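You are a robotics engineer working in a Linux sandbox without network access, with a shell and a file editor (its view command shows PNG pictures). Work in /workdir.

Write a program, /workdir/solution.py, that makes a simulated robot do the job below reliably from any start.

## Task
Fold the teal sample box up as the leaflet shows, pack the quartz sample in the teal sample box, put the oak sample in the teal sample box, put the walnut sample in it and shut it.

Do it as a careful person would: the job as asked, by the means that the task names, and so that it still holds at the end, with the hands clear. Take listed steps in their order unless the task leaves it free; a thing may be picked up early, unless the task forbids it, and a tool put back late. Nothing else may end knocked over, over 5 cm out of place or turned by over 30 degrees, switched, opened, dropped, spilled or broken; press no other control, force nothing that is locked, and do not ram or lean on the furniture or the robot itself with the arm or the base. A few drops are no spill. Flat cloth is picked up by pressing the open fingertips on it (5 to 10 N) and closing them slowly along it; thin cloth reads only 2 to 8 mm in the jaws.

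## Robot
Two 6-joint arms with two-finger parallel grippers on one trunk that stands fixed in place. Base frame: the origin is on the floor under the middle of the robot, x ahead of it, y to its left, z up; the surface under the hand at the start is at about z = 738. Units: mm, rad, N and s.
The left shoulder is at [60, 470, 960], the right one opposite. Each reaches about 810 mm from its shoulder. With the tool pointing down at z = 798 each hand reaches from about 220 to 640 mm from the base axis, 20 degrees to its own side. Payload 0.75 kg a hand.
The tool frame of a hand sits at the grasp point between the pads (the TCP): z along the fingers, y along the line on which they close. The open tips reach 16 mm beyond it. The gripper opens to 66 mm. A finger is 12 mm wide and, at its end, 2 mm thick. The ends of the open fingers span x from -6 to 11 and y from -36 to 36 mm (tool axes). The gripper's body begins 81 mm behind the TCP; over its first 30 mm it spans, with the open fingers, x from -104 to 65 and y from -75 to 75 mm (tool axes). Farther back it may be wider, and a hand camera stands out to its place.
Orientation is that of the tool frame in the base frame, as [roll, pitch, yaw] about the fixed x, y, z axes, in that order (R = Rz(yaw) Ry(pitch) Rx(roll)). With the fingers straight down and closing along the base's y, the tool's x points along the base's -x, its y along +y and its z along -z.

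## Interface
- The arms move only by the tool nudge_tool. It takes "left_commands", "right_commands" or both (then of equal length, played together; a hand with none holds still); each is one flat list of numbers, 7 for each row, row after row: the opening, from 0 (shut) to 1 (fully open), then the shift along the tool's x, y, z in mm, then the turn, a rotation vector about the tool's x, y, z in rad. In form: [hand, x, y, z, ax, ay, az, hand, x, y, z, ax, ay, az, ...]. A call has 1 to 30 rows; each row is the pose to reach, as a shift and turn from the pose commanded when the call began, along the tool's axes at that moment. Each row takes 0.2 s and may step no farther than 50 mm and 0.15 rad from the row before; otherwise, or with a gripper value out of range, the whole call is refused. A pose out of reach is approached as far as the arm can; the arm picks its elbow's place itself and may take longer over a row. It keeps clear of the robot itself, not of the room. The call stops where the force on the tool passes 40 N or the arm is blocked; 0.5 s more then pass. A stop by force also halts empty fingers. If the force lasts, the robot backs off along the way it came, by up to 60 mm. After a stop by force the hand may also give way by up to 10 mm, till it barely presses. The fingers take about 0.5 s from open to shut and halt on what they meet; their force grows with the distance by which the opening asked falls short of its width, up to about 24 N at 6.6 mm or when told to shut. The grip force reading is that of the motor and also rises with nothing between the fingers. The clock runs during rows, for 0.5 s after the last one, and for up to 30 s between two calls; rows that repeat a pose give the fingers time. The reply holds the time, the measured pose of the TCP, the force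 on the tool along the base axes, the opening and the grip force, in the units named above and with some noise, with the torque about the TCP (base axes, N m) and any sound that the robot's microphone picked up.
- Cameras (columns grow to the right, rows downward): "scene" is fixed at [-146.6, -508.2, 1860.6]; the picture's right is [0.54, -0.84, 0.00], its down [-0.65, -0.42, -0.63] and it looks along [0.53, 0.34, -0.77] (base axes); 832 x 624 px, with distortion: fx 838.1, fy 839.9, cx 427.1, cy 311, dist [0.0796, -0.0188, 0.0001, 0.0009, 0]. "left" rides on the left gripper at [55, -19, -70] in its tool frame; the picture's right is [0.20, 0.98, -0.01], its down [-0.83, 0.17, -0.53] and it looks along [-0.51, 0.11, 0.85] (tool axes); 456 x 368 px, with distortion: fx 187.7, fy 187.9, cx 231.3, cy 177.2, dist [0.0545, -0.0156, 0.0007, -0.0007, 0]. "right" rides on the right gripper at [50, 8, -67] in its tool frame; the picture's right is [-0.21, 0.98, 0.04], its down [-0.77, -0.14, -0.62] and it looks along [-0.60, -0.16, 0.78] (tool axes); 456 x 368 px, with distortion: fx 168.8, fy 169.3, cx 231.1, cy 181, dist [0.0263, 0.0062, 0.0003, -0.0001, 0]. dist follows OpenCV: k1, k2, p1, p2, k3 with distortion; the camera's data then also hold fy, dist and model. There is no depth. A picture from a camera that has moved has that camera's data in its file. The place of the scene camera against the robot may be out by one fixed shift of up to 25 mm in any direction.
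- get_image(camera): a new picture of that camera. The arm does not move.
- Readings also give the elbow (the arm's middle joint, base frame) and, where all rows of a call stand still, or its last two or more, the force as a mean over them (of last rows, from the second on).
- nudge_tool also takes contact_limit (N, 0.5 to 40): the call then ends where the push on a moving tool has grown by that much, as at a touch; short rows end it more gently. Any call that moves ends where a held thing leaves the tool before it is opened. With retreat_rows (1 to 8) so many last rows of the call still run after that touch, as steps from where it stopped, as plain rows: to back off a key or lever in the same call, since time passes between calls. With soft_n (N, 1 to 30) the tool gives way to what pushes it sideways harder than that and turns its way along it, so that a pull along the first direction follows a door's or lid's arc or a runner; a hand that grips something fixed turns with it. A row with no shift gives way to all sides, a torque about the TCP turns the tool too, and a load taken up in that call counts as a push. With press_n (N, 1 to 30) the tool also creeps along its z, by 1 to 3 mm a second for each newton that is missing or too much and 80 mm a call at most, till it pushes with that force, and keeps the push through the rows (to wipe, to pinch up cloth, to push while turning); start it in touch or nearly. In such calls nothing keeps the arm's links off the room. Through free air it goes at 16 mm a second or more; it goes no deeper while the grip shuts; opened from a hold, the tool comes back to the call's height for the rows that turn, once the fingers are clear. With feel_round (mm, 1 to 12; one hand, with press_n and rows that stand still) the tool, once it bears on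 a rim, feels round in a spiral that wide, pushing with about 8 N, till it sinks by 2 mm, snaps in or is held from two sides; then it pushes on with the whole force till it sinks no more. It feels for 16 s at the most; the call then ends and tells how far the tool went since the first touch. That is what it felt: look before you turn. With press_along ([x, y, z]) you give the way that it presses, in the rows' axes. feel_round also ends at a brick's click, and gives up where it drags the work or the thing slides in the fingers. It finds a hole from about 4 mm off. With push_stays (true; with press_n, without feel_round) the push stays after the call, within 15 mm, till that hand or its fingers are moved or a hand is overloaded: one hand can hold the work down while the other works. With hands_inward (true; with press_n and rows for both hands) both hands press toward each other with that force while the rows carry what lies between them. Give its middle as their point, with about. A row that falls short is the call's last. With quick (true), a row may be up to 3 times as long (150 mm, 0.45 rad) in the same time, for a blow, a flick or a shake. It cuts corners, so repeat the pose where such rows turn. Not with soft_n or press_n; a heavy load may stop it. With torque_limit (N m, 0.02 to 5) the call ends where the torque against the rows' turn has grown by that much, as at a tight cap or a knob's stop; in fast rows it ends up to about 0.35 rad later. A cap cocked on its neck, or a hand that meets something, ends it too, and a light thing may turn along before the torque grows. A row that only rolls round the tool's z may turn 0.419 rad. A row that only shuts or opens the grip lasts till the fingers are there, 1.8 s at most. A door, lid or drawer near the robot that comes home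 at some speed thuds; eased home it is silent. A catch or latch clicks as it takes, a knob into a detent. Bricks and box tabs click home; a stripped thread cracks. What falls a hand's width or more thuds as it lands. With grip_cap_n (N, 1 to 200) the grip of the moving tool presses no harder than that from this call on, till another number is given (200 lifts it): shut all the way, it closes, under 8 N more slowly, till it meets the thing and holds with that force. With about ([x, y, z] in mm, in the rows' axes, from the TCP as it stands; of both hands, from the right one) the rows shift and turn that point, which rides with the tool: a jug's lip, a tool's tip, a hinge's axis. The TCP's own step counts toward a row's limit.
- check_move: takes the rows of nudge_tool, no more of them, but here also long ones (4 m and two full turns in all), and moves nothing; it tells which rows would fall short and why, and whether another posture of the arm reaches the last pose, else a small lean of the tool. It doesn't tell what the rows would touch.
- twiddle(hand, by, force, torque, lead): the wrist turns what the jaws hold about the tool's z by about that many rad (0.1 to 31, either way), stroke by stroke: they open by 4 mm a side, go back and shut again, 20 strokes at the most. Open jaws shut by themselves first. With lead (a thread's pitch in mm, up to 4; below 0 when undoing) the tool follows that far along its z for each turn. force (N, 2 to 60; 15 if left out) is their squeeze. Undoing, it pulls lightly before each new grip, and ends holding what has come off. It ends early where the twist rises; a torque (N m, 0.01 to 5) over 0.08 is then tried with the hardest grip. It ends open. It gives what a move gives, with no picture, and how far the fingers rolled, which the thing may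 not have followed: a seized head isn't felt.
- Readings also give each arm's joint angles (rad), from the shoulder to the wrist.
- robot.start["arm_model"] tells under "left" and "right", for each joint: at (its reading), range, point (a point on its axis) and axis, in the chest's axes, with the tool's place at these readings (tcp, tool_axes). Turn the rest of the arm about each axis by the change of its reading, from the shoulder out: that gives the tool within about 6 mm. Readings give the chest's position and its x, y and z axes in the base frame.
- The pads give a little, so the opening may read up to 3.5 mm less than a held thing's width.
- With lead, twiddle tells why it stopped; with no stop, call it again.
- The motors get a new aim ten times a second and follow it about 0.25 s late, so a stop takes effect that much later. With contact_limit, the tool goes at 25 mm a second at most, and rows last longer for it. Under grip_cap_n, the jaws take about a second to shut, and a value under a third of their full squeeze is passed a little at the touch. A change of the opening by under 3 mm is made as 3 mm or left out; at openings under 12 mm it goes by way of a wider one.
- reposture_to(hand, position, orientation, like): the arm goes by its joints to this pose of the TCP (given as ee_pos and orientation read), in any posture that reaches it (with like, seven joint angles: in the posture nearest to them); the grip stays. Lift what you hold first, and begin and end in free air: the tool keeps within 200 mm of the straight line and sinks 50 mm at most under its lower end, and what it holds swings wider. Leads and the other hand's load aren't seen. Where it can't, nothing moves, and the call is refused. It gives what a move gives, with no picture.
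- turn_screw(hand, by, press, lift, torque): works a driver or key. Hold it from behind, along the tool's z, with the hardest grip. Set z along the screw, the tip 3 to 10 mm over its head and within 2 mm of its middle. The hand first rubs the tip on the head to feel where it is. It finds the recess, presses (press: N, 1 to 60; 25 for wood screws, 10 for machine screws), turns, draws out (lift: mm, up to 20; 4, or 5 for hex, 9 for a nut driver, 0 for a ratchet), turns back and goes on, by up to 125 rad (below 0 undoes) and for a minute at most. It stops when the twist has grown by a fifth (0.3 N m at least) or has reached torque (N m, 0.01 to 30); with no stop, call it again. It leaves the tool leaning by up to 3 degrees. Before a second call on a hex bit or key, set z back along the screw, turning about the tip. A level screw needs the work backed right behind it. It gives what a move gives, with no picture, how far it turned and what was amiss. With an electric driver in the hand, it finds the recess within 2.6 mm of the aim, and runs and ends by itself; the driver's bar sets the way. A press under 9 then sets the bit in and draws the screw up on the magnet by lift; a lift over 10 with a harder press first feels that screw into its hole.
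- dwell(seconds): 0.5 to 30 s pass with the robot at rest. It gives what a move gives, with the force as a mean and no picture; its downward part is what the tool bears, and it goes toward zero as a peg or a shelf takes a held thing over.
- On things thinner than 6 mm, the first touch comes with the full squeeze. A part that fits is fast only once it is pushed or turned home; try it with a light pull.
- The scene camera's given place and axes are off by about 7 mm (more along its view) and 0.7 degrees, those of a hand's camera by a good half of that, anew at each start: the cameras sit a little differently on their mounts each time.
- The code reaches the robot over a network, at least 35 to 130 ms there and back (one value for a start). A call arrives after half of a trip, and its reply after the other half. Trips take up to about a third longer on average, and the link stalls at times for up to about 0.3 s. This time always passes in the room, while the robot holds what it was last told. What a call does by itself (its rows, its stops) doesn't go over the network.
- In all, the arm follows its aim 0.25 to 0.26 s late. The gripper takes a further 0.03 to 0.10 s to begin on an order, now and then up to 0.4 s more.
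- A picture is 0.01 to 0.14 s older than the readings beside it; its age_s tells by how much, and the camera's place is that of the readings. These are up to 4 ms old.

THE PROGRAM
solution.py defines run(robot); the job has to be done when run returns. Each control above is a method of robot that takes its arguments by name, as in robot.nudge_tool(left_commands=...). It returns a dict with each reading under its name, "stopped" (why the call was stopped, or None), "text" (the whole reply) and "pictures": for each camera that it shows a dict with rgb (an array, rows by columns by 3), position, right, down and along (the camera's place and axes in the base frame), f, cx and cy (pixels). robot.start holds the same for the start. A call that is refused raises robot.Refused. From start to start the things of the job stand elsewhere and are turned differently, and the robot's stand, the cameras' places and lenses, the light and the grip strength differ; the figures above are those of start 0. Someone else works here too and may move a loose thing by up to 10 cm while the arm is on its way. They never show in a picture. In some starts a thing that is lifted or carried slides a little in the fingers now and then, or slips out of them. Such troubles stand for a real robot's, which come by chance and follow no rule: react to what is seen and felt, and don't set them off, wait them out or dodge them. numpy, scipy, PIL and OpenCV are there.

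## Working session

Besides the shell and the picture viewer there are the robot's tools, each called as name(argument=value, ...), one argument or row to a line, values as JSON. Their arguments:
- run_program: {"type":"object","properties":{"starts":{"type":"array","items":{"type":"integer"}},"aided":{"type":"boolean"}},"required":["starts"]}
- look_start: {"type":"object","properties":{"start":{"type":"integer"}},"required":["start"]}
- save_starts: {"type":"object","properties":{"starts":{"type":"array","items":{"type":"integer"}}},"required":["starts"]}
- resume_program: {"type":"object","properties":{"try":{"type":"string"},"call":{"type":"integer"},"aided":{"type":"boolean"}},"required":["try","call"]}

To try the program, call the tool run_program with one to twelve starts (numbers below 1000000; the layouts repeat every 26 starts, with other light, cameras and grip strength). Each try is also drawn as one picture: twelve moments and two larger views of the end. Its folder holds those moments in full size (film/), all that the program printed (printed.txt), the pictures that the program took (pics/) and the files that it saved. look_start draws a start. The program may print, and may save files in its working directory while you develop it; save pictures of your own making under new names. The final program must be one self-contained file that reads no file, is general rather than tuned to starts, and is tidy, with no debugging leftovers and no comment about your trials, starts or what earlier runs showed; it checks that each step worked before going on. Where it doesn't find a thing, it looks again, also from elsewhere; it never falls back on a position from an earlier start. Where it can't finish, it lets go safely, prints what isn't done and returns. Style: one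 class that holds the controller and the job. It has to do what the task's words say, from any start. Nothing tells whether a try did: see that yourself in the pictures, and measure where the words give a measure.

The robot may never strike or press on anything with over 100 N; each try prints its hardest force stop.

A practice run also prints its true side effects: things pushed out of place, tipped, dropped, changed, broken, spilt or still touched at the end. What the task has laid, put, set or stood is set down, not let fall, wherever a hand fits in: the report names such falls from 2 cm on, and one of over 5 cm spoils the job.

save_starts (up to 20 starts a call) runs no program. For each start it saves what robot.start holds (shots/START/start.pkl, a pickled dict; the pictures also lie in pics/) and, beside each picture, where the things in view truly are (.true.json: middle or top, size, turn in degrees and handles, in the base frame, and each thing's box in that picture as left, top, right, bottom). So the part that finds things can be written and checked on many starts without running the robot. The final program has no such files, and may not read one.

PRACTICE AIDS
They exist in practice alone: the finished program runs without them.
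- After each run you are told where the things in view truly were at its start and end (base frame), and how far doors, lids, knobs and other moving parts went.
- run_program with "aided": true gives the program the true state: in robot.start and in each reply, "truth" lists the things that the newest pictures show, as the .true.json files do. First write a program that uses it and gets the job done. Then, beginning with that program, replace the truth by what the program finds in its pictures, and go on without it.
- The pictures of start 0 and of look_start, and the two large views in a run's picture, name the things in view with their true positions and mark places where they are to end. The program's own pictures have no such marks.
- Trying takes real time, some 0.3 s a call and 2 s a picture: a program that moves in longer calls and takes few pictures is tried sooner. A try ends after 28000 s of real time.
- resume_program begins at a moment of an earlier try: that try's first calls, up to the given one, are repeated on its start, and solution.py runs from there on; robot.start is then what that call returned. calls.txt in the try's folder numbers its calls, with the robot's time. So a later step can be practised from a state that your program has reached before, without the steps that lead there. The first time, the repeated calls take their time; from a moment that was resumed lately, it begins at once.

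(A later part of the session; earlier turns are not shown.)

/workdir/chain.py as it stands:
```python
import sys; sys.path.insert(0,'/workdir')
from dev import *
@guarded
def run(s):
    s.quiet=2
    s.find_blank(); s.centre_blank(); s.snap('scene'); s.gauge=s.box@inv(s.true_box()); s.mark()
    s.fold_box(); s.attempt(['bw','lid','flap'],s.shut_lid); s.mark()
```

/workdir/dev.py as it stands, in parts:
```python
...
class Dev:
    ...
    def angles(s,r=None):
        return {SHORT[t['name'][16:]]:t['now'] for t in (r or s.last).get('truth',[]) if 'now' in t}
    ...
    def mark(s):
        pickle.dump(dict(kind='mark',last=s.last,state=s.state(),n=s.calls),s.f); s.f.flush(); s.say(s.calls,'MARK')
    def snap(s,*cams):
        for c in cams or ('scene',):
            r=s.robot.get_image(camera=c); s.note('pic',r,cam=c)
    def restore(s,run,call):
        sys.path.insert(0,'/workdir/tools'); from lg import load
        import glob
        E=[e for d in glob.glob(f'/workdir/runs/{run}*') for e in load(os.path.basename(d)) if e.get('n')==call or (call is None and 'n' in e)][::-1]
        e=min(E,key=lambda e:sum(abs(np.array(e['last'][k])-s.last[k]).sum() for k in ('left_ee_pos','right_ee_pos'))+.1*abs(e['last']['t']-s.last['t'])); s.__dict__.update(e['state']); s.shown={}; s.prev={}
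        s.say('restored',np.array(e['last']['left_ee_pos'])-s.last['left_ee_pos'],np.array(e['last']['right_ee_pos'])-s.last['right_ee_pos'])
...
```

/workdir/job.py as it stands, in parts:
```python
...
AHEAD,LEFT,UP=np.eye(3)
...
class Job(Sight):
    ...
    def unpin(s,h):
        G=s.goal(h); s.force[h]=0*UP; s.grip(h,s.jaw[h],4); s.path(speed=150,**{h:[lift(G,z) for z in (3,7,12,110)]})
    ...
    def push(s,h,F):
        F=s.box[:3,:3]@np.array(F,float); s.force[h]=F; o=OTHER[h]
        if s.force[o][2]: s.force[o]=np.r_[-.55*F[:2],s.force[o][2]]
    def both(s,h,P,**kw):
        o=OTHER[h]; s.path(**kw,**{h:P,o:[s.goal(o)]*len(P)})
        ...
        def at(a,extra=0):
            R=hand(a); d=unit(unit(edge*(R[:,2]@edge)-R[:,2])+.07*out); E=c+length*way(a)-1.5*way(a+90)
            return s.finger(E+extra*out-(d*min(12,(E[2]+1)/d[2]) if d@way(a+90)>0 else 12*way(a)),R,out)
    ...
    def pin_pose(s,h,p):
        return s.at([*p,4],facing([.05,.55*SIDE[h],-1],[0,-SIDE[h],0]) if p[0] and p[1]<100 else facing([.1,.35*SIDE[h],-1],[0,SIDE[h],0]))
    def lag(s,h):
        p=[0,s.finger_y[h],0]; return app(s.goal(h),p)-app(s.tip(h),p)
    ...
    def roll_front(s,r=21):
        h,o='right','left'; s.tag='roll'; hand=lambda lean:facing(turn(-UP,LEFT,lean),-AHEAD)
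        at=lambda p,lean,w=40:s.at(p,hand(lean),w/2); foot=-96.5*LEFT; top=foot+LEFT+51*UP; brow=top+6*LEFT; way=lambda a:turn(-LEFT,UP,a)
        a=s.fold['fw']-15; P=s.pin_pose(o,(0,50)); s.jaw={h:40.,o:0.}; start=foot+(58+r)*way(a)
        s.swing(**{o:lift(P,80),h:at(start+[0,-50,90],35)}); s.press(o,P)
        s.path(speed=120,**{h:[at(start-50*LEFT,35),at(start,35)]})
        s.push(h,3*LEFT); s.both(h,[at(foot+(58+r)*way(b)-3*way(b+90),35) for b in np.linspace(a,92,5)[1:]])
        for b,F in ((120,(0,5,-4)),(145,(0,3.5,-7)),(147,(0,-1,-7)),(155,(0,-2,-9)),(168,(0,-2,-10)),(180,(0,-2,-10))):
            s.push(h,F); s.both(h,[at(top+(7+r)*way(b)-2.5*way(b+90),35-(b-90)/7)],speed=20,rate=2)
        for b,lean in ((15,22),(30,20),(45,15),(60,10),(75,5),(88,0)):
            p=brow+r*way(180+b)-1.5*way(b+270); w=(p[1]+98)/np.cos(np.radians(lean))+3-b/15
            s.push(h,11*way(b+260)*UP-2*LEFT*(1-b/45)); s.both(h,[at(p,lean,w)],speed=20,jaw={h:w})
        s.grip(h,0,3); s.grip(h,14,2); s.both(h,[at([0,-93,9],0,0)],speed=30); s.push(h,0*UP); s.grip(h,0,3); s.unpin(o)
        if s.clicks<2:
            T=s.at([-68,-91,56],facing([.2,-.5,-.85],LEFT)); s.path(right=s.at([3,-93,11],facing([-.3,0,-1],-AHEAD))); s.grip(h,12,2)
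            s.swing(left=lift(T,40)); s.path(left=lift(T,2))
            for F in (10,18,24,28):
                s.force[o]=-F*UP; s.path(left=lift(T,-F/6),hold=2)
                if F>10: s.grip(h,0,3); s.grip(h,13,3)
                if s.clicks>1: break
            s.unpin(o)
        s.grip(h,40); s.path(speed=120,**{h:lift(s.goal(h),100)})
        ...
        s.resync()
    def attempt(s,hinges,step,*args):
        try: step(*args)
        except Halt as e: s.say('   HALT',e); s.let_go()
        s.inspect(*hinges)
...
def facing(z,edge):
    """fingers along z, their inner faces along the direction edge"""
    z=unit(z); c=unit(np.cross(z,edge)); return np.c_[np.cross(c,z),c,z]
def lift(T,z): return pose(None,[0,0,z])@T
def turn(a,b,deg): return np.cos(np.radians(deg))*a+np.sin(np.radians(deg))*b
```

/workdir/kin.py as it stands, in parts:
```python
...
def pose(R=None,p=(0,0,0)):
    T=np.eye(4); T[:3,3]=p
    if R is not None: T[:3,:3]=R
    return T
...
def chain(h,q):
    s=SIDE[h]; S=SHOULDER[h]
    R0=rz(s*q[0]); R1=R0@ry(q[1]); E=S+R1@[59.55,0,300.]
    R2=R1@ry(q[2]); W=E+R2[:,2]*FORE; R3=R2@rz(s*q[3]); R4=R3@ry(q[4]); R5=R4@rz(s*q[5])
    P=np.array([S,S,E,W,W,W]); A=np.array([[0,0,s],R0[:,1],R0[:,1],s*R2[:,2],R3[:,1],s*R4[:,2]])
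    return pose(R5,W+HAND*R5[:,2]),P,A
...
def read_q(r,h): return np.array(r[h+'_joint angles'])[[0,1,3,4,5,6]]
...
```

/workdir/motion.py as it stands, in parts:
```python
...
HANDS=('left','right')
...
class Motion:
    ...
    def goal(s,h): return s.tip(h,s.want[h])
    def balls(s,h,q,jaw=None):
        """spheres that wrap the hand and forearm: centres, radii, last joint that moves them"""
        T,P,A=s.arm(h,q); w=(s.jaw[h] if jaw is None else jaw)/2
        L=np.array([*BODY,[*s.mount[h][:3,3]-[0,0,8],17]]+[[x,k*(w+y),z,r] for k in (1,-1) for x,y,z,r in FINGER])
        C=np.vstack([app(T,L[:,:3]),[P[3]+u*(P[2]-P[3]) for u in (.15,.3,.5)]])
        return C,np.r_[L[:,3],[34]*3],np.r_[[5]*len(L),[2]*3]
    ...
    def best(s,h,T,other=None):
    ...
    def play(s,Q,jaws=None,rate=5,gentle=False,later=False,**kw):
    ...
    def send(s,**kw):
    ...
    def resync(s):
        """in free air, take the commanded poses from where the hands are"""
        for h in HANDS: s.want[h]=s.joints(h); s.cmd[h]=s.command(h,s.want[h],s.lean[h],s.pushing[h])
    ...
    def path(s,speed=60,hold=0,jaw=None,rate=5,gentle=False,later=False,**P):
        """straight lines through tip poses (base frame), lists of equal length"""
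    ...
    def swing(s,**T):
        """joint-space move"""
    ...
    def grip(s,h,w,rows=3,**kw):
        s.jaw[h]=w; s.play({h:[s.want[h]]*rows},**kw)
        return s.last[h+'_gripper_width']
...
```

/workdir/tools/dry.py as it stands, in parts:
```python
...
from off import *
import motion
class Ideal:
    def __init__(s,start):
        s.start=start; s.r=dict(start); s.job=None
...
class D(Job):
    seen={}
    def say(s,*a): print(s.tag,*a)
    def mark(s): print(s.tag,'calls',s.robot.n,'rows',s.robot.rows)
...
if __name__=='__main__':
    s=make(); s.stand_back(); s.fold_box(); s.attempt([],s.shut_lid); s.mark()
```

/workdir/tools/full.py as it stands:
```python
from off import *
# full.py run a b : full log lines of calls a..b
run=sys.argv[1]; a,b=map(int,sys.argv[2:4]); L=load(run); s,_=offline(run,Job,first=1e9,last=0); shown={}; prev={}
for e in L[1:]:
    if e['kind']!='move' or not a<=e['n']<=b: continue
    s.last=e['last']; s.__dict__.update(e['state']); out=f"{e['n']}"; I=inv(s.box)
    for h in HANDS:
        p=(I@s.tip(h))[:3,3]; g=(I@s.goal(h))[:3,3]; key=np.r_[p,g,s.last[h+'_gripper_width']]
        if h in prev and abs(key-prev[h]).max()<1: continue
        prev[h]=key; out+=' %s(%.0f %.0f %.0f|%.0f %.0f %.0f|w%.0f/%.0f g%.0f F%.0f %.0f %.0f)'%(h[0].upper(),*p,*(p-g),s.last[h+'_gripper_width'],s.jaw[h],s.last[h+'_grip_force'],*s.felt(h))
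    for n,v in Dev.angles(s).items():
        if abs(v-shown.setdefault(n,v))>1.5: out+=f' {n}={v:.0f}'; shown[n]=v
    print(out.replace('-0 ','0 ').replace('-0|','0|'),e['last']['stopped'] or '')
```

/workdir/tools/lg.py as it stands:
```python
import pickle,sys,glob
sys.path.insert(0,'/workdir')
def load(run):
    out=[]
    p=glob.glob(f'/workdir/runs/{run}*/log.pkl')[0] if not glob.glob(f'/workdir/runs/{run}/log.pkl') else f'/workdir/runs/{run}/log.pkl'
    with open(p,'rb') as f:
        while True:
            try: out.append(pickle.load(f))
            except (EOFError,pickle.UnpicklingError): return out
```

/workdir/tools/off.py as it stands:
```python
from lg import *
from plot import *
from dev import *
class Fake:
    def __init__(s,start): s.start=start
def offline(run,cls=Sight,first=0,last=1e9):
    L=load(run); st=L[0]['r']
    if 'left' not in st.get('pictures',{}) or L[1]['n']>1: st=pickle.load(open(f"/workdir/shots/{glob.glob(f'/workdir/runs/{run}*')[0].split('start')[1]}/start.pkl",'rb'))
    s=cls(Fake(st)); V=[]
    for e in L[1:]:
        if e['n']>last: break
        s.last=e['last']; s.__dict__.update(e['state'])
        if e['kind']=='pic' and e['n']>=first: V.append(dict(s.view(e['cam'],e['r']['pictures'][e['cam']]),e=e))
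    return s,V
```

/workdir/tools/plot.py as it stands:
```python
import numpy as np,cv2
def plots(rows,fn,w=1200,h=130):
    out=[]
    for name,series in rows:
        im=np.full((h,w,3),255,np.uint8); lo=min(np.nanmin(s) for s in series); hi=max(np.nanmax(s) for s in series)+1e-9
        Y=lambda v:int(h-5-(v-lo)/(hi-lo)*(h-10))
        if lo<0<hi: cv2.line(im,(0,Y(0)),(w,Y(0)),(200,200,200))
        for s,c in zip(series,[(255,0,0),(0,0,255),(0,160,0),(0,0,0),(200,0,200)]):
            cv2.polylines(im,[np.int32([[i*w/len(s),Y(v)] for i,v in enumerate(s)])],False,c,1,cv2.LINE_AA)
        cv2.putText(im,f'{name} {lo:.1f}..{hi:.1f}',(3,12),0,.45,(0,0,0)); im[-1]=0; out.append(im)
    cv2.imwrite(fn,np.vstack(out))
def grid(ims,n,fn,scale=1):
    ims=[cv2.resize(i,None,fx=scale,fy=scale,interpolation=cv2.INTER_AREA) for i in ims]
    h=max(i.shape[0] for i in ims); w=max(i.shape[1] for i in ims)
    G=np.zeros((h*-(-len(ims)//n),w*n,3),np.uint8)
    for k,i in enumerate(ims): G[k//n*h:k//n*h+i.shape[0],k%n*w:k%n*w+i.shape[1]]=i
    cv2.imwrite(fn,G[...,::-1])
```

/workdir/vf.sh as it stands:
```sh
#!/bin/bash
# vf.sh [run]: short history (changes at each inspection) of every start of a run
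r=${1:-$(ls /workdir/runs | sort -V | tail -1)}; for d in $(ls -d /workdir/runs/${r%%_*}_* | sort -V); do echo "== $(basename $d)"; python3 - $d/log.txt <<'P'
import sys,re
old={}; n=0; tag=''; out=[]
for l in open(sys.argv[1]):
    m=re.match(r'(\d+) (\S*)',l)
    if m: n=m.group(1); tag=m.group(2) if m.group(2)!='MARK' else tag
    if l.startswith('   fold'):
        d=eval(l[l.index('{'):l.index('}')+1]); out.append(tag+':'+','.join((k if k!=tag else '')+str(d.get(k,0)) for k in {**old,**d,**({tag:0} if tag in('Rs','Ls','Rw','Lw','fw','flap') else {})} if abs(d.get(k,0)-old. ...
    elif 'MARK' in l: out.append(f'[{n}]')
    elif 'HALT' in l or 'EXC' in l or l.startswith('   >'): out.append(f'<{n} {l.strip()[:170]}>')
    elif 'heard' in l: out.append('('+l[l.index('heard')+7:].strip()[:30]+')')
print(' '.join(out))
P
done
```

```bash
cd /workdir && ./vf.sh
```

```text
== 074_start3
[64] <72 > False 6.5> Rs:6 <90 > True 48.5> Rs:83,Rfe-18,Rbe-18 Rs:90,Rfe-30,Rbe-32 <143 HALT right hand out of reach, approached as far as the arm can: row 18 (row 18: the arm would meet the other arm; short by 7.0 mm and 0.0 rad)> Ls:0 bring: bring: <184 > True 51.8> Ls:89,Lfe-40,Lbe-40 [205] Rfe:88 Lfe:88 [231] <239 > True 20.3> fw:44,wt10 [254] <282 HALT left hand out of reach, approached as far as the arm can: row 27 (row 27: the arm would meet the other arm; short by 5.0 mm and 0.087 rad)> roll:fw51,wt56,iw42 [288] <9999 9999 EXC Halt('front') [('run', 7), ('fold_box', 170)]>
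== 074_start12
[93] <101 > False 2.1> Rs:2 <121 > True 28.9> Rs:83,Rfe-19,Rbe-19 Rs:90,Rfe-30,Rbe-32 <174 > False 62.4> Ls:36 Ls:90,Lfe-40,Lbe-40 [207] bring: Rfe:89 Lfe:84 Lfe:92 [262] <262 > False 0.5> Lfe:92 <286 > True 24.6> fw:45,wt10 [301] roll:fw52,wt57,Lfe89,iw49 [349] <9999 9999 EXC Halt('front') [('run', 7), ('fold_box', 170)]>
== 074_start16
[58] <66 > False 6.3> Rs:6 <84 > True 47.8> Rs:84,Rfe-24,Rbe-24 Rs:91,Rbe-34 <137 > True 50.5> Ls:90,Lfe-41,Lbe-41 [158] Rfe:89 Lfe:86 Lfe:94 [197] <205 > True 20.0> fw:45,wt11 [220] <254 HALT right hand out of reach, approached as far as the arm can: row 1 (row 1: the arm can't take that pose from this posture; short by 0.0 mm and 0.052 rad)> roll:fw52,wt56,Lfe89,iw44 [261] <9999 9999 EXC Halt('front') [('run', 7), ('fold_box', 170)]>
== 074_start19
[63] <64 > False 0.8> Rs:0 <89 > True 37.6> Rs:84,Rfe-18,Rbe-18 Rs:91,Rfe-30,Rbe-33 <142 > False 63.7> Ls:34 Ls:90,Lfe-40,Lbe-40 [175] Rfe:90 Lfe:84 Lfe:93 [214] <222 > False 0.3> fw:0 <238 > True 22.5> fw:wt10,45 [253] roll:fw52,wt57,Lfe90,iw39 [301] <9999 9999 EXC Halt('front') [('run', 7), ('fold_box', 170)]>
```

```bash
cd /workdir && python3 tools/full.py 074_start12 301 349 | cut -c1-200; ls runs | grep 055; python3 tools/full.py 055_start19 1 400 | tail -42 | cut -c1-160
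```

```text
302 L(1 50 84|1 0 0|w0/0 g24 F5 -6 -10) R(0 -232 119|0 -1 1|w40/40 g0 F0 0 0) 
303 L(1 51 16|1 1 0|w0/0 g25 F3 -4 -11) 
304 L(0 52 5|0 2 0|w0/0 g25 F4 -6 -12) 
305 L(0 52 4|0 2 -1|w0/0 g25 F1 -2 -26) 
306 R(0 -182 28|0 0 0|w40/40 g0 F8 7 -6) 
307 R(-3 -109 69|-3 4 1|w40/40 g0 F6 8 -9) wt=12 fw=90 
308 R(-2 -100 65|-2 1 -1|w40/40 g0 F2 7 -11) wt=27 iw=10 Rfe=92 
309 R(-2 -91 56|-2 1 -3|w40/40 g0 F-2 1 -5) wt=53 
310 wt=54 
311 R(-2 -89 51|-2 0 -5|w41/40 g1 F2 0 -13) wt=66 Rfe=90 
312 R(-3 -92 42|-3 -5 -9|w40/40 g1 F-1 -2 -6) wt=92 fw=85 
313 R(-2 -90 39|-2 -4 -7|w40/40 g2 F3 2 -15) wt=97 fw=88 Lfe=94 
314 R(-1 -86 36|-1 -2 -5|w34/33 g2 F3 2 -18) iw=20 
315 R(-1 -87 29|-1 -3 -8|w30/30 g1 F2 2 -11) iw=40 Lfe=90 
316 R(-2 -87 28|-2 -1 -6|w26/25 g3 F1 1 -11) iw=45 
317 R(-2 -89 27|-2 -2 -5|w20/20 g5 F1 3 -10) iw=58 
318 R(-2 -90 27|-2 -1 -4|w17/13 g33 F-1 1 -6) iw=62 
319 R(-2 -90 28|-2 1 -2|w17/8 g33 F-2 0 -0) 
320 
321 
322 R(0 -89 26|0 4 17|w18/14 g22 F15 17 -34) wt=91 iw=69 fw=90 
323 
324 
325 L(1 51 116|1 1 1|w0/0 g25 F-4 4 9) R(4 -87 26|4 6 17|w16/0 g33 F9 9 -25) wt=89 iw=73 
326 R(6 -86 26|3 7 15|w16/0 g33 F1 -1 -10) wt=88 iw=76 fw=89 
327 
328 L(-53 -63 97|15 28 1|w0/0 g26 F1 -3 -1) wt=85 iw=80 
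329 L(-68 -91 96|0 0 0|w0/0 g25 F2 -4 -4) iw=81 
330 L(-68 -91 57|0 0 -1|w0/0 g26 F2 -3 -7) 
331 L(-68 -90 55|0 1 1|w0/0 g26 F3 -7 -19) 
332 L(-68 -91 55|0 0 2|w0/0 g26 F5 -10 -30) 
333 wt=84 
334 R(6 -87 26|3 6 15|w15/13 g18 F3 2 -17) 
335 L(-67 -91 55|1 0 3|w0/0 g25 F5 -10 -37) 
336 
337 
338 
339 iw=83 
340 
341 
342 L(-69 -91 163|-1 0 2|w0/0 g25 F-3 6 9) 
343 R(5 -90 15|2 3 4|w41/40 g0 F0 0 -7) iw=71 wt=82 
344 R(6 -94 116|3 -1 5|w41/40 g0 F0 1 2) iw=49 wt=57 fw=52 
345 L(-19 124 149|1 -31 -1|w66/66 g0 F-4 4 5) R(-18 -86 145|2 9 -5|w66/66 g0 F1 1 0) 
346 L(-22 155 150|-2 0 0|w66/66 g0 F-4 5 7) R(-20 -95 151|0 0 1|w66/66 g0 F1 1 3) 
055_start19
319 L(1 50 3|1 0 -1|w0/0 g23 F3 -4 -14) R(3 -94 12|3 -1 3|w8/0 g28 F6 7 -13) 
320 L(0 49 113|0 -1 -1|w0/0 g24 F-3 4 9) 
321 R(4 -91 14|1 2 3|w8/0 g28 F0 -1 1) 
322 R(4 -92 12|1 1 1|w11/12 g4 F3 3 -11) wt=55 
323 L(-53 -65 97|0 -1 -1|w0/0 g23 F5 -8 -6) 
324 L(-68 -93 96|0 -2 0|w0/0 g24 F1 -1 -3) 
325 L(-68 -91 57|0 0 -1|w0/0 g23 F4 -9 -11) 
326 L(-69 -92 55|-1 -1 0|w0/0 g23 F2 -5 -17) wt=57 
327 L(-68 -92 55|0 -1 1|w0/0 g24 F4 -7 -25) iw=118 wt=59 
328 L(-68 -92 54|0 -1 2|w0/0 g23 F4 -7 -30) R(4 -93 12|1 0 1|w10/12 g2 F4 4 -12) iw=109 wt=70 
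329 
333 R(4 -94 11|1 -1 0|w8/0 g33 F3 4 -10) wt=72 
334 L(-68 -91 53|0 0 1|w0/0 g23 F5 -10 -37) R(5 -94 11|2 -1 0|w13/13 g0 F2 3 -8) iw=96 wt=83 
335 R(5 -94 11|2 -1 0|w8/0 g33 F3 3 -9) 
336 R(5 -94 11|2 -1 0|w13/13 g0 F3 3 -9) 
337 L(-68 -92 53|0 -1 1|w0/0 g24 F1 -2 -7) bw=-2 
338 L(-69 -91 162|-1 0 0|w0/0 g23 F-4 9 10) bw=-0 
339 R(5 -94 11|2 -1 0|w40/40 g0 F3 3 -9) 
340 R(6 -92 113|3 1 2|w40/40 g0 F2 3 -5) 
341 L(-18 124 148|1 0 0|w66/66 g0 F-2 2 2) R(-16 -84 147|2 0 1|w66/66 g0 F0 0 3) 
342 L(-20 155 150|0 0 0|w66/66 g0 F-2 2 1) R(-17 -96 152|3 -1 2|w66/66 g0 F1 2 0) 
```

```bash
cd /workdir/tools && cat > tab.py <<'E'
from off import *
import os
for d in sorted(glob.glob('/workdir/runs/04[7-9]_*')+glob.glob('/workdir/runs/05[0-5]_*')+glob.glob('/workdir/runs/065*')+glob.glob('/workdir/runs/074*')):
    L=load(os.path.basename(d)); out=[]; old=None
    for e in L[1:]:
        if e['kind']!='move': continue
        A=Dev.angles(None,e['last'])
        if not all(k in A for k in('fw','wt','iw')): continue
        a=np.cumsum([A[k] for k in('fw','wt','iw')])
        if a[2]<235 or (old is not None and abs(a-old).max()<2.5): continue
        old=a; w=lambda x:turn(-LEFT,UP,x); p=-96.5*LEFT+51*w(a[0])+7*w(a[1])+52.9*w(a[2])
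        out.append('%d,%d,%d:%.0f/%.1f'%(A['fw'],A['wt'],A['iw'],p[1],p[2]-1.5*abs(np.cos(np.radians(a[2])))))
    if out: print(os.path.basename(d),' '.join(out))
e=[e for e in load('055_start19')[1:] if e['kind']=='pic'][-1]
for t in e['r']['truth']:
    if t['name'][16:] in('','front wall','wall top','inner wall'): print({k:v for k,v in t.items() if k!='box'})
E
python3 tab.py
```

```text
047_start19 89,40,116:-71/7.3 88,35,114:-66/10.7
051_start19 89,36,109:-63/12.4 89,41,116:-72/6.9 90,47,122:-83/3.2 90,55,123:-89/2.0 89,47,118:-78/4.2 90,48,122:-83/3.1 90,57,121:-90/1.8 88,44,110:-70/7.7
055_start19 90,58,120:-90/1.7 90,55,121:-87/2.1 90,59,118:-88/1.6 89,69,109:-89/0.6 89,72,107:-90/0.2 89,82,96:-89/-1.0
074_start12 88,97,58:-68/1.7 88,97,61:-71/0.6 90,91,68:-71/0.6 88,89,73:-74/0.6 88,85,79:-76/0.6 88,82,83:-77/0.6 87,81,70:-65/5.5
074_start16 88,97,57:-67/2.4 88,97,62:-71/0.6 90,90,69:-71/0.6 88,89,72:-74/0.6
074_start19 90,98,54:-65/2.3 90,97,59:-69/0.6 90,94,63:-70/0.6 88,93,67:-72/0.6 88,91,57:-63/5.2
074_start3 88,96,56:-65/3.3 88,96,63:-71/0.6 90,91,67:-71/0.6 88,90,72:-73/0.6 88,88,65:-66/4.1
{'name': 'teal sample box', 'centre': [432.0, 8.0, 750.0], 'size': [183.0, 193.0, 3.0], 'yaw': 0.0, 'tilt': 0, 'foot_top_z': [749.0, 752.0]}
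{'name': 'quartz sample', 'centre': [581.0, -213.0, 759.0], 'size': [80.0, 48.0, 20.0], 'yaw': -159.0, 'tilt': 0, 'foot_top_z': [749.0, 769.0]}
{'name': 'oak sample', 'centre': [245.0, -330.0, 759.0], 'size': [80.0, 48.0, 20.0], 'yaw': 161.0, 'tilt': 0, 'foot_top_z': [749.0, 769.0]}
{'name': 'walnut sample', 'centre': [474.0, -443.0, 759.0], 'size': [80.0, 48.0, 20.0], 'yaw': 27.0, 'tilt': 0, 'foot_top_z': [749.0, 769.0]}
{'name': 'teal sample box wall top', 'centre': [431.0, -86.0, 802.0], 'moves': 'turns', 'axis': [-1.0, 0.01, 0.0], 'pivot': [431.0, -89.0, 801.0], 'now': 83.8, 'shut_open': [90.0, 0.0]}
{'name': 'teal sample box inner wall', 'centre': [431.0, -82.0, 777.0], 'handles': [[431.0, -81.0, 760.0]], 'moves': 'turns', 'axis': [-1.0, 0.01, 0.0], 'pivot': [431.0, -82.0, 802.0], 'now': 95.4, 'shut_open': [90.0, 0.0]}
{'name': 'teal sample box front wall', 'centre': [431.0, -89.0, 776.0], 'moves': 'turns', 'axis': [-1.0, 0.01, 0.0], 'pivot': [431.0, -89.0, 750.0], 'now': 89.5, 'shut_open': [90.0, 0.0]}
```

```bash
cd /workdir
python3 - <<'E'
s=open('job.py').read()
a=s.index("        for b,lean in ((15,22)"); b=s.index("        if s.clicks<2:")
s=s[:a]+'''        for b,lean,r in ((15,22,21),(30,18,22),(45,12,26),(60,4,34),(69,-6,44)):
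            p=brow+r*way(180+b)-1.5*way(b+270); w=(p[1]+98)/np.cos(np.radians(lean))+2+7*(lean<0)
            s.push(h,11*way(b+260)*UP-2*LEFT*(1-b/45)); s.both(h,[at(p,lean,w)],speed=30,jaw={h:w})
        s.push(h,0*UP); s.both(h,[at([0,-88,9],-6,0)],jaw={h:0},hold=3)
        for k in range(4):
            for lean in (8,-8): s.both(h,[at([0,-93+lean/3,9],lean,0)],speed=30)
            if s.last[h+'_gripper_width']<14: break
        s.both(h,[at([0,-93,9],0,0)]); s.grip(h,13,3); s.unpin(o)
'''+s[b:]
open('job.py','w').write(s)
E
cat > solution.py <<'E'
import sys; sys.path.insert(0,'/workdir')
from dev import *
@guarded
def run(s):
    s.restore('074',None); s.snap('scene')
    s.attempt(['fw','wt','iw'],s.roll_front); s.mark()
E
```

```text
(no output)
```

resume_program(
  try="074_start12",
  call=301,
  aided=true,
)

```text
start 12: the program ran to its end; ended at 502 s after 1 calls; force stops 0; side effects: none; picture: runs/075_start12/film.png
truly, at the start (base frame, mm): teal sample box middle [490.0, 8.0, 748.0], turned 21.0 degrees; quartz sample middle [359.0, -254.0, 756.0], turned -157.0 degrees; teal sample box inside top [489.0, 10.0, 749.0], turned 21.0 degrees; oak sample middle [351.0, -396.0, 756.0], turned 79.0 degrees; walnut sample middle [507.0, -323.0, 756.0], turned -31.0 degrees; teal sample box left back ear middle [337.0, 80.0, 748.0], turned to 0.0 degrees (shut 90.0, open 0.0); teal sample box left side middle [380.0, -34.0, 748.0], turned to 0.0 degrees (shut 90.0, open 0.0); teal sample box left front ear middle [424.0, -148.0, 748.0], turned to -0.0 degrees (shut 90.0, open 0.0); teal sample box left lid wing middle [302.0, 196.0, 748.0], turned to 0.0 degrees (shut 90.0, open 0.0); teal sample box back wall middle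 [446.0, 122.0, 748.0], turned to -0.0 degrees (shut 90.0, open 0.0); teal sample box lid middle [404.0, 232.0, 748.0], turned to 0.0 degrees (shut 90.0, open 0.0); teal sample box front wall middle [534.0, -106.0, 748.0], turned to -0.0 degrees (shut 90.0, open 0.0); teal sample box wall top middle [544.0, -133.0, 748.0], turned to -0.0 degrees (shut 90.0, open 0.0); teal sample box inner wall middle [554.0, -159.0, 748.0], turned to 0.0 degrees (shut 90.0, open 0.0); teal sample box right back ear middle [555.0, 164.0, 748.0], turned to 0.0 degrees (shut 90.0, open 0.0); teal sample box right side middle [599.0, 50.0, 748.0], turned to 0.0 degrees (shut 90.0, open 0.0)
truly, at the end (base frame, mm): teal sample box middle [426.0, 0.0, 748.0], turned 2.0 degrees; quartz sample middle [359.0, -254.0, 756.0], turned -157.0 degrees; teal sample box inside top [425.0, 2.0, 749.0], turned 2.0 degrees; oak sample middle [351.0, -396.0, 756.0], turned 79.0 degrees; walnut sample middle [507.0, -323.0, 756.0], turned -31.0 degrees; teal sample box inner wall middle [430.0, -150.0, 810.0], turned to 1.4 degrees (shut 90.0, open 0.0); teal sample box wall top middle [430.0, -134.0, 787.0], turned to 10.1 degrees (shut 90.0, open 0.0); teal sample box left front ear middle [366.0, -94.0, 773.0], turned to 92.3 degrees (shut 90.0, open 0.0); teal sample box front wall middle [429.0, -114.0, 766.0], turned to 45.1 degrees (shut 90.0, open 0.0); teal sample box right front ear middle [491.0, -91.0, 773.0], turned to 89.3 degrees (shut 90.0, open 0.0); teal sample box back wall middle [422.0, 123.0, 748.0], turned to 0.0 degrees (shut 90.0, open 0.0); teal sample box left back ear middle [312.0, 112.0, 773.0], turned to -40.2 degrees (shut 90.0, open 0.0); teal sample box lid middle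 [418.0, 240.0, 748.0], turned to -0.1 degrees (shut 90.0, open 0.0); teal sample box left side middle [334.0, -3.0, 773.0], turned to 90.0 degrees (shut 90.0, open 0.0); teal sample box right back ear middle [528.0, 121.0, 773.0], turned to -32.0 degrees (shut 90.0, open 0.0); teal sample box left lid wing middle [311.0, 239.0, 748.0], turned to 0.1 degrees (shut 90.0, open 0.0)
truly, parts that move: teal sample box left back ear turns from 90 (shut) to 0 (open) degrees: 0 at the start, -78.3 to 0 on the way, -40.2 at the end; teal sample box left side turns from 90 (shut) to 0 (open) degrees: 0 at the start, 0 to 161 on the way, 90 at the end; teal sample box left front ear turns from 90 (shut) to 0 (open) degrees: -0 at the start, -78.3 to 170.2 on the way, 92.3 at the end; teal sample box left lid wing turns from 90 (shut) to 0 (open) degrees: 0 at the start, 0 to 0.1 on the way, 0.1 at the end; teal sample box back wall turns from 90 (shut) to 0 (open) degrees: -0 at the start, -0.1 to 0.2 on the way, 0 at the end; teal sample box lid turns from 90 (shut) to 0 (open) degrees: 0 at the start, -0.2 to 0 on the way, -0.1 at the end; teal sample box front wall turns from 90 (shut) to 0 (open) degrees: -0 at the start, -0 to 90.6 on the way, 45.1 at the end; teal sample box wall top turns from 90 (shut) to 0 (open) degrees: -0 at the start, -0 to 27.2 on the way, 10.1 at the end
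```

```bash
cd /workdir && tail -n +14 runs/075*/log.txt | cut -c1-200
```

```text
(no output)
```

```bash
cd /workdir && cat runs/075*/log.txt runs/075*/printed.txt | cut -c1-300; ls -la runs/074_start12/ | head; df -h /workdir | tail -1
```

```text
9999 EXC KeyError('last') [('run', 5), ('restore', 55), ('<lambda>', 55), ('<genexpr>', 55)]
total 62484
drwxr-xr-x  4 agent agent     4096 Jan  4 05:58 .
drwxr-xr-x 91 agent agent     4096 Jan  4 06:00 ..
-rw-r--r--  1 agent agent     7790 Jan  1  1970 calls.txt
drwxr-xr-x  2 agent agent     4096 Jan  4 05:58 film
-rw-r--r--  1 agent agent  1226520 Jan  1  1970 film.png
-rw-r--r--  1 agent agent 62711386 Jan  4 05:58 log.pkl
-rw-r--r--  1 agent agent     7139 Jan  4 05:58 log.txt
drwxr-xr-x  2 agent agent     4096 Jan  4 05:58 pics
-rw-r--r--  1 agent agent        0 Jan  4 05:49 printed.txt
/dev/vda        252G  4.5G   77G   6% /
```

```bash
cd /workdir && sed -i "s/if e.get('n')==call or (call is None and 'n' in e)\]/if e.get('n',-1)==call or (call is None and e['kind']=='mark')]/" dev.py
```

```text
(no output)
```

resume_program(
  try="074_start12",
  call=301,
  aided=true,
)

```text
start 12: the program ran to its end; ended at 569 s after 40 calls; force stops 0; side effects: none; picture: runs/076_start12/film.png
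truly, at the start (base frame, mm): teal sample box middle [490.0, 8.0, 748.0], turned 21.0 degrees; quartz sample middle [359.0, -254.0, 756.0], turned -157.0 degrees; teal sample box inside top [489.0, 10.0, 749.0], turned 21.0 degrees; oak sample middle [351.0, -396.0, 756.0], turned 79.0 degrees; walnut sample middle [507.0, -323.0, 756.0], turned -31.0 degrees; teal sample box left back ear middle [337.0, 80.0, 748.0], turned to 0.0 degrees (shut 90.0, open 0.0); teal sample box left side middle [380.0, -34.0, 748.0], turned to 0.0 degrees (shut 90.0, open 0.0); teal sample box left front ear middle [424.0, -148.0, 748.0], turned to -0.0 degrees (shut 90.0, open 0.0); teal sample box left lid wing middle [302.0, 196.0, 748.0], turned to 0.0 degrees (shut 90.0, open 0.0); teal sample box back wall middle [446.0, 122.0, 748.0], turned to -0.0 degrees (shut 90.0, open 0.0); teal sample box lid middle [404.0, 232.0, 748.0], turned to 0.0 degrees (shut 90.0, open 0.0); teal sample box front wall middle [534.0, -106.0, 748.0], turned to -0.0 degrees (shut 90.0, open 0.0); teal sample box wall top middle [544.0, -133.0, 748.0], turned to -0.0 degrees (shut 90.0, open 0.0); teal sample box inner wall middle [554.0, -159.0, 748.0], turned to 0.0 degrees (shut 90.0, open 0.0); teal sample box right back ear middle [555.0, 164.0, 748.0], turned to 0.0 degrees (shut 90.0, open 0.0); teal sample box right side middle [599.0, 50.0, 748.0], turned to 0.0 degrees (shut 90.0, open 0.0)
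truly, at the end (base frame, mm): teal sample box middle [428.0, 1.0, 748.0], turned 3.0 degrees; quartz sample middle [359.0, -254.0, 756.0], turned -157.0 degrees; teal sample box inside top [428.0, 3.0, 749.0], turned 3.0 degrees; oak sample middle [351.0, -396.0, 756.0], turned 79.0 degrees; walnut sample middle [507.0, -323.0, 756.0], turned -31.0 degrees; teal sample box wall top middle [433.0, -92.0, 799.0], turned to 81.3 degrees (shut 90.0, open 0.0); teal sample box inner wall middle [433.0, -88.0, 775.0], turned to 97.8 degrees (shut 90.0, open 0.0); teal sample box front wall middle [433.0, -95.0, 773.0], turned to 89.5 degrees (shut 90.0, open 0.0); teal sample box left front ear middle [371.0, -95.0, 773.0], turned to 89.6 degrees (shut 90.0, open 0.0); teal sample box right front ear middle [495.0, -89.0, 773.0], turned to 89.6 degrees (shut 90.0, open 0.0); teal sample box back wall middle [422.0, 124.0, 748.0], turned to -0.2 degrees (shut 90.0, open 0.0); teal sample box left back ear middle [313.0, 111.0, 774.0], turned to -40.2 degrees (shut 90.0, open 0.0); teal sample box lid middle [416.0, 240.0, 748.0], turned to 0.1 degrees (shut 90.0, open 0.0); teal sample box left side middle [337.0, -3.0, 774.0], turned to 90.7 degrees (shut 90.0, open 0.0); teal sample box right back ear middle [529.0, 124.0, 773.0], turned to -31.9 degrees (shut 90.0, open 0.0); teal sample box left lid wing middle [309.0, 238.0, 748.0], turned to 0.1 degrees (shut 90.0, open 0.0)
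truly, parts that move: teal sample box left back ear turns from 90 (shut) to 0 (open) degrees: 0 at the start, -40.2 to 0 on the way, -40.2 at the end; teal sample box left side turns from 90 (shut) to 0 (open) degrees: 0 at the start, 0 to 90.9 on the way, 90.7 at the end; teal sample box left front ear turns from 90 (shut) to 0 (open) degrees: -0 at the start, -0 to 93.2 on the way, 89.6 at the end; teal sample box left lid wing turns from 90 (shut) to 0 (open) degrees: 0 at the start, 0 to 0.1 on the way, 0.1 at the end; teal sample box back wall turns from 90 (shut) to 0 (open) degrees: -0 at the start, -1.2 to -0 on the way, -0.2 at the end; teal sample box lid turns from 90 (shut) to 0 (open) degrees: 0 at the start, -0.1 to 0.1 on the way, 0.1 at the end; teal sample box front wall turns from 90 (shut) to 0 (open) degrees: -0 at the start, -0 to 90.6 on the way, 89.5 at the end; teal sample box wall top turns from 90 (shut) to 0 (open) degrees: -0 at the start, -0 to 97.9 on the way, 81.3 at the end
```

```bash
cd /workdir && tail -n +14 runs/076*/log.txt | cut -c1-200
```

```text
315 roll R(-1 -86 34.9|-1 -1 -6|w34 F4 3 -17) iw=20
316 roll R(-1 -85 32.0|-1 0 -4|w32 F2 2 -16) iw=28
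317 roll R(-4 -85 24.1|-4 0 -6|w30 F3 3 -12) iw=45 Lfe=90
318 roll R(-2 -85 17.8|-2 1 -3|w28 F-1 0 -6) iw=53
319 roll L(0 52 3.9|0 2 -1|w0 F1 -2 -29) R(-6 -85 7.8|-6 5 -4|w35 F-2 -3 1) iw=56
320 roll L(1 53 3.8|1 3 -1|w0 F1 -3 -29) R(-2 -93 7.9|-2 -5 -1|w9 F7 8 -6) iw=111 wt=69 bx=2 by=2
321 roll R(-2 -92 7.8|-2 -2 -1|w9 F3 2 4)
322 roll R(-1 -93 7.5|-1 3 -2|w9 F-2 -3 4) iw=102 wt=78
323 roll R(-2 -93 7.5|-2 0 -2|w8 F6 5 -8)
324 roll R(2 -92 10.5|2 1 1|w13 F0 -1 -1)
325 roll L(1 53 4.2|1 3 -1|w0 F1 -3 -8)
326 roll L(0 52 113.7|0 2 -1|w0 F-4 5 11)
327 roll R(4 -93 10.1|1 0 -1|w13 F0 0 1)
328 roll R(4 -94 10.4|1 -1 -1|w13 F2 2 -6)
329 roll L(-53 -63 97.0|15 28 1|w0 F6 -12 -7)
330 roll L(-67 -92 94.9|1 -1 -1|w0 F3 -7 -5)
331 roll L(-68 -91 56.8|0 0 -1|w0 F1 -3 -8)
332 roll L(-68 -92 54.4|0 -1 0|w0 F1 -3 -18) iw=98 wt=81 !heard: click, click
333 roll L(-68 -92 54.3|0 -1 0|w0 F1 -3 -8)
334 roll L(-68 -88 165.6|0 3 1|w0 F-7 14 16)
335 roll R(4 -93 10.3|1 0 -1|w40 F1 1 -5)
336 roll R(5 -94 111.5|2 -1 0|w40 F-1 -1 8)
337 roll L(-19 122 149.7|1 -33 0|w66 F-2 3 2) R(-17 -84 145.6|3 11 -4|w66 F2 2 3)
338 roll L(-22 154 149.5|-2 -1 0|w66 F-4 5 8) R(-19 -95 151.4|1 0 1|w66 F2 2 1)
   fold {'fw': 90, 'wt': 81, 'iw': 98, 'Ls': 91, 'Lfe': 90, 'Lbe': -40, 'Rs': 90, 'Rfe': 90, 'Rbe': -32} box [431.7   2.4 746.2] 3.2
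341 MARK
```

```bash
cd /workdir/tools && cat > clr.py <<'E'
from off import *
import os
def clear(s,Q):
    off,sh=s.off,s.shift; s.off={h:np.zeros(6) for h in HANDS}; s.shift={h:np.zeros(3) for h in HANDS}
    (A,a,_),(B,b,_)=[s.balls(h,Q[h]) for h in HANDS]; s.off,s.shift=off,sh
    G=np.linalg.norm(A[:,None]-B,axis=2)-a[:,None]-b; i,j=np.unravel_index(G.argmin(),G.shape); N=['rail']*4+['d405','neck','wrist','cam']+['fing']*10+['fore']*3
    return round(G.min()),N[i],N[j]
if __name__=='__main__':
  for d in sorted(glob.glob(f'/workdir/runs/{sys.argv[1]}*')):
    run=os.path.basename(d); L=load(run); s,_=offline(run,Job,first=1e9,last=0); best={}
    for e in L[1:]:
        if e['kind']!='move': continue
        s.last=e['last']; s.__dict__.update(e['state']); c=clear(s,{h:ik(h,s.cmd[h],s.want[h])[0] for h in HANDS})
        if 'other arm' in s.last['text']: print('  HIT',e['n'],s.tag,c)
        best[s.tag]=min(best.get(s.tag,(999,)),(*c,e['n']))
    print(run,{k:v for k,v in best.items() if v[0]<45})
E
python3 clr.py 074; python3 clr.py 070; python3 full.py 074_start16 250 255; python3 full.py 074_start3 139 144|cut -c1-150; grep -h "^25[34] " ../runs/074_start16/log.txt | cut -c1-300
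```

```text
074_start12 {'Rs': (19, 'd405', 'fing', 129), 'Ls': (-45, 'd405', 'fing', 174), 'Rfe': (24, 'cam', 'rail', 228), 'Lfe': (17, 'cam', 'rail', 238), 'fw': (38, 'cam', 'fing', 293), 'roll': (21, 'd405', 'fore', 328)}
074_start16 {'Rs': (13, 'd405', 'fing', 92), 'Ls': (-38, 'd405', 'fing', 137), 'Rfe': (39, 'cam', 'rail', 163), 'Lfe': (28, 'cam', 'rail', 189), 'roll': (14, 'rail', 'cam', 256)}
074_start19 {'Rs': (4, 'd405', 'fing', 97), 'Ls': (-30, 'd405', 'fing', 142), 'Rfe': (34, 'cam', 'rail', 180), 'Lfe': (30, 'cam', 'rail', 206), 'roll': (12, 'rail', 'cam', 284)}
  HIT 143 Ls (-31, 'd405', 'fing')
  HIT 282 roll (9, 'd405', 'fore')
074_start3 {'Rs': (4, 'rail', 'fing', 90), 'Ls': (-36, 'd405', 'rail', 142), 'Rfe': (16, 'cam', 'rail', 210), 'Lfe': (7, 'cam', 'rail', 219), 'fw': (33, 'cam', 'fing', 246), 'roll': (9, 'd405', 'fore', 282)}
  HIT 56 Rs (3, 'rail', 'fing')
070_start0 {'Rs': (-5, 'rail', 'fing', 118), 'Ls': (-36, 'd405', 'fing', 237), 'Rfe': (29, 'cam', 'rail', 286), 'Lfe': (20, 'cam', 'rail', 308)}
070_start1 {'Rs': (-14, 'd405', 'd405', 77), 'Ls': (-5, 'd405', 'fing', 166), 'Lfe': (25, 'cam', 'rail', 217)}
070_start11 {'Rs': (-12, 'd405', 'fing', 112), 'Ls': (-17, 'd405', 'fing', 216), 'Rfe': (31, 'cam', 'rail', 254), 'Lfe': (23, 'cam', 'rail', 280)}
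070_start3 {'Rs': (-15, 'rail', 'fing', 135), 'Ls': (-34, 'd405', 'fing', 254), 'Rfe': (14, 'cam', 'rail', 272), 'Lfe': (11, 'cam', 'rail', 281)}
250 L(-67 -90 58|1 1 0|w0/0 g21 F5 -10 -12) R(4 -84 27|1 9 16|w17/12 g16 F3 1 -16) 
251 L(-67 -91 56|1 0 2|w0/0 g21 F3 -7 -21) 
252 L(-67 -91 56|1 0 3|w0/0 g21 F4 -9 -32) 
253 
254 
255 L(-69 -91 140|-1 0 0|w25/25 g0 F-4 10 11) R(5 -85 27|0 0 0|w17/25 g14 F3 2 -18) 
139 L(54 18 2|-1 0 -3|w0/0 g22 F0 0 -26) R(-117 9 77|2 -1 0|w66/66 g0 F-1 0 -2) 
140 R(-116 17 5|-7 2 2|w66/66 g1 F4 4 -5) 
141 R(-110 15 5|-1 1 2|w66/66 g1 F9 1 -7) 
142 
143 R(-109 15 14|-6 1 -17|w66/66 g1 F12 -7 21) Ls=11 
144 L(53 17 139|-1 -1 -1|w25/25 g0 F-2 3 4) R(-52 -8 25|57 -23 11|w66/66 g0 F-3 -5 17) Ls=0 
254 roll !right hand out of reach, approached as far as the arm can: row 1 (row 1: the arm can't take that pose from this posture; short by 0.0 mm and 0.052 rad)
```

```bash
cd /workdir/tools && python3 - <<'E'
from off import *
np.set_printoptions(precision=2)
L=load('074_start16')
for e in L[1:]:
    if e['n'] in(226,236,240,246,250,253,254) and e['kind']=='move':
        st=e['state']; print(e['n'],read_q(e['last'],'right'),ik('right',st['cmd']['right'],st['want']['right'])[0],st['want']['right'])
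        if e['n']==254: print(e['last']['text'][-900:])
print(L[0]['r']['arm_model']['right'])
E
```

```text
226 [ 0.57  0.54  1.77  0.93  0.67 -0.13] [ 0.58  0.54  1.75  0.93  0.67 -0.12] [ 0.56  0.54  1.76  0.92  0.67 -0.12]
236 [0.73 0.71 1.45 0.3  0.83 0.55] [0.72 0.71 1.46 0.3  0.82 0.54] [0.72 0.7  1.46 0.31 0.81 0.54]
240 [0.8  0.81 1.25 0.03 1.09 0.79] [0.81 0.8  1.23 0.03 1.09 0.8 ] [0.8  0.8  1.25 0.03 1.09 0.79]
246 [0.72 0.97 0.95 0.22 1.38 0.66] [0.71 0.99 0.94 0.22 1.38 0.67] [0.71 1.   0.96 0.21 1.38 0.67]
250 [0.72 0.97 0.95 0.23 1.38 0.65] [0.71 0.99 0.94 0.22 1.38 0.67] [0.71 1.   0.96 0.21 1.38 0.67]
253 [0.72 0.97 0.95 0.22 1.38 0.64] [0.71 0.99 0.94 0.22 1.38 0.67] [0.71 1.   0.96 0.21 1.38 0.67]
254 [0.72 0.97 0.95 0.22 1.38 0.64] [0.71 0.99 0.94 0.22 1.38 0.67] [0.71 1.   0.96 0.21 1.38 0.67]
 24.5]
left_mean force: [-2.76, 6.23, 24.82]
left_wrist_torque: [0.11, 0.04, 0.03]
left_gripper_width: 0.0
left_grip_force: 21.0
left_joint angles: [1.065, 0.796, 0.0, 1.276, 0.154, 0.52, -0.712]
left_elbow: [184.1, 246.0, 1127.1]
right_ee_pos: [432.4, -85.6, 785.5]
right_orientation: [3.07, -0.257, -3.116]
right_ft_force: [4.7, 3.5, 2.5]
right_mean force: [5.52, 3.93, 1.54]
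right_wrist_torque: [-0.14, 0.1, 0.04]
right_gripper_width: 16.6
right_grip_force: 14.3
right_joint angles: [0.721, 0.97, 0.0, 0.948, 0.223, 1.381, 0.642]
right_elbow: [270.8, -284.9, 1080.0]
right hand out of reach, approached as far as the arm can: row 1 (row 1: the arm can't take that pose from this posture; short by 0.0 mm and 0.052 rad)
right joints allow a turn about the tool's z of: [2.269, -3.665]
chest position: [-0.2, -0.1, 960.0]
chest axes: [[1.0, 0.0, 0.0004], [0.0, 1.0, -0.0001], [-0.0004, 0.0001, 1.0]]
{'at': [0.18623, -0.10647, 0.0, 1.65562, 0.00105, 1.60815, 0.18326], 'range': [[-3.05433, 3.05433], [-1.81514, 1.22173], [0.0, 0.0], [0.03491, 3.10669], [-3.05433, 3.05433], [-1.8326, 2.19911], [-3.05433, 3.05433]], 'point': [[60.0, -470.0, -48.0], [60.0, -470.0, 0.0], [60.0, -470.0, 0.0], [86.8, -464.9, 304.6], [283.3, -427.9, 309.0], [381.6, -409.4, 311.1], [380.0, -409.6, 206.4]], 'axis': [[0.0, 0.0, 1.0], [-0.1851, 0.9827, 0.0], [0.0, 0.0, 0.0], [-0.1851, 0.9827, 0.0], [0.9825, 0.1851, 0.0217], [-0.1851, 0.9827, 0.0011], [-0.0155, -0.0018, -0.9999]], 'slides': [False, False, False, False, False, False, False], 'tcp': [378.6, -409.8, 111.4], 'tool_axes': [[-0.9999, -0.0022, 0.0148], [-0.0022, 1.0, -0.0018], [-0.0147, -0.0018, -0.9999]]}
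```

```bash
cd /workdir && python3 - <<'E'
s=open('job.py').read()
a=s.index("        for k in range(4):\n            for lean in (8,-8)"); b=s.index("    def attempt(")
s=s[:a]+'''        for k in range(4):
            for lean in (8,-8): s.both(h,[at([0,-93+lean/3,9],lean,0)],speed=30)
            if s.last[h+'_gripper_width']<14: break
        s.both(h,[s.at([0,-93,10],facing([-.2,0,-1],-AHEAD))]); s.grip(h,13,3); s.unpin(o)
        T=s.at([-72,-92,54],facing([.3,-.4,-.87],AHEAD)); s.swing(left=pose(None,[0,60,60])@T); s.path(left=[lift(T,15),T])
        for F in (10,18,23,23):
            s.force[o]=-F*UP; s.path(left=lift(T,-2),hold=2)
            if F>10 and s.clicks<2: s.grip(h,0,3); s.grip(h,13,3)
        s.unpin(o); s.grip(h,40); s.path(speed=120,**{h:lift(s.goal(h),100)})
    def let_go(s):
        for h in HANDS: s.force[h]=0*UP; s.finger_y[h]=0.; s.jaw[h]=max(s.jaw[h],25.)
        try: s.play({h:[s.want[h]]*3 for h in HANDS},rate=99)
        except Halt: pass
        for h in HANDS:
            rise=s.box[2,3]+140-s.goal(h)[2,3]
            try: s.path(**{h:[lift(s.goal(h),z) for z in (2,4,max(rise,5))]})
            except Halt: pass
        s.resync()
'''+s[b:]
a=s.index("        return s.at([*p,4],facing([.05"); b=s.index("    def lag(")
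s=s[:a]+"        return s.at([*p,4],facing([0,.45*SIDE[h],-1],[0,SIDE[h],0]))\n"+s[b:]
open('job.py','w').write(s)
s=open('tools/dry.py').read()
s=s.replace("import motion","import motion\nfrom clr import clear\nBEST={}")
s=s.replace("    def say(s,*a)","""    def send(s,**k):
        for row in s.rows:
            c=clear(s,{h:ik(h,row[h][0] if h in row else s.cmd[h],s.want[h])[0] for h in HANDS}); BEST[s.tag]=min(BEST.get(s.tag,(999,)),(*c,getattr(s.robot,'n',0)))
        super().send(**k)
    def say(s,*a)""")
s=s.replace("s.attempt([],s.shut_lid); s.mark()","s.attempt([],s.shut_lid); s.mark(); print(BEST)")
open('tools/dry.py','w').write(s)
E
cd tools; python3 dry.py | tail -4
```

```text
bw calls 272 rows 2040
shut calls 283 rows 2131
shut calls 302 rows 2244
{'': (175, 'rail', 'rail', 0), 'Rs': (11, 'rail', 'fing', 9), 'Ls': (4, 'rail', 'd405', 53), 'Rfe': (28, 'cam', 'rail', 59), 'Lfe': (15, 'cam', 'rail', 69), 'fw': (40, 'cam', 'fing', 89), 'roll': (-12, 'fing', 'cam', 137), 'Rbe': (27, 'rail', 'cam', 143), 'Lbe': (18, 'rail', 'cam', 153), 'bring': (137, 'rail', 'rail', 159), 'Rw': (10, 'fing', 'cam', 183), 'Lw': (-10, 'fing', 'cam', 201), 'flap': (36, 'fing', 'cam', 234), 'lift': (40, 'd405', 'wrist', 247), 'bw': (68, 'fing', 'rail', 265), 'shut': (86, 'fing', 'fing', 300)}
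```

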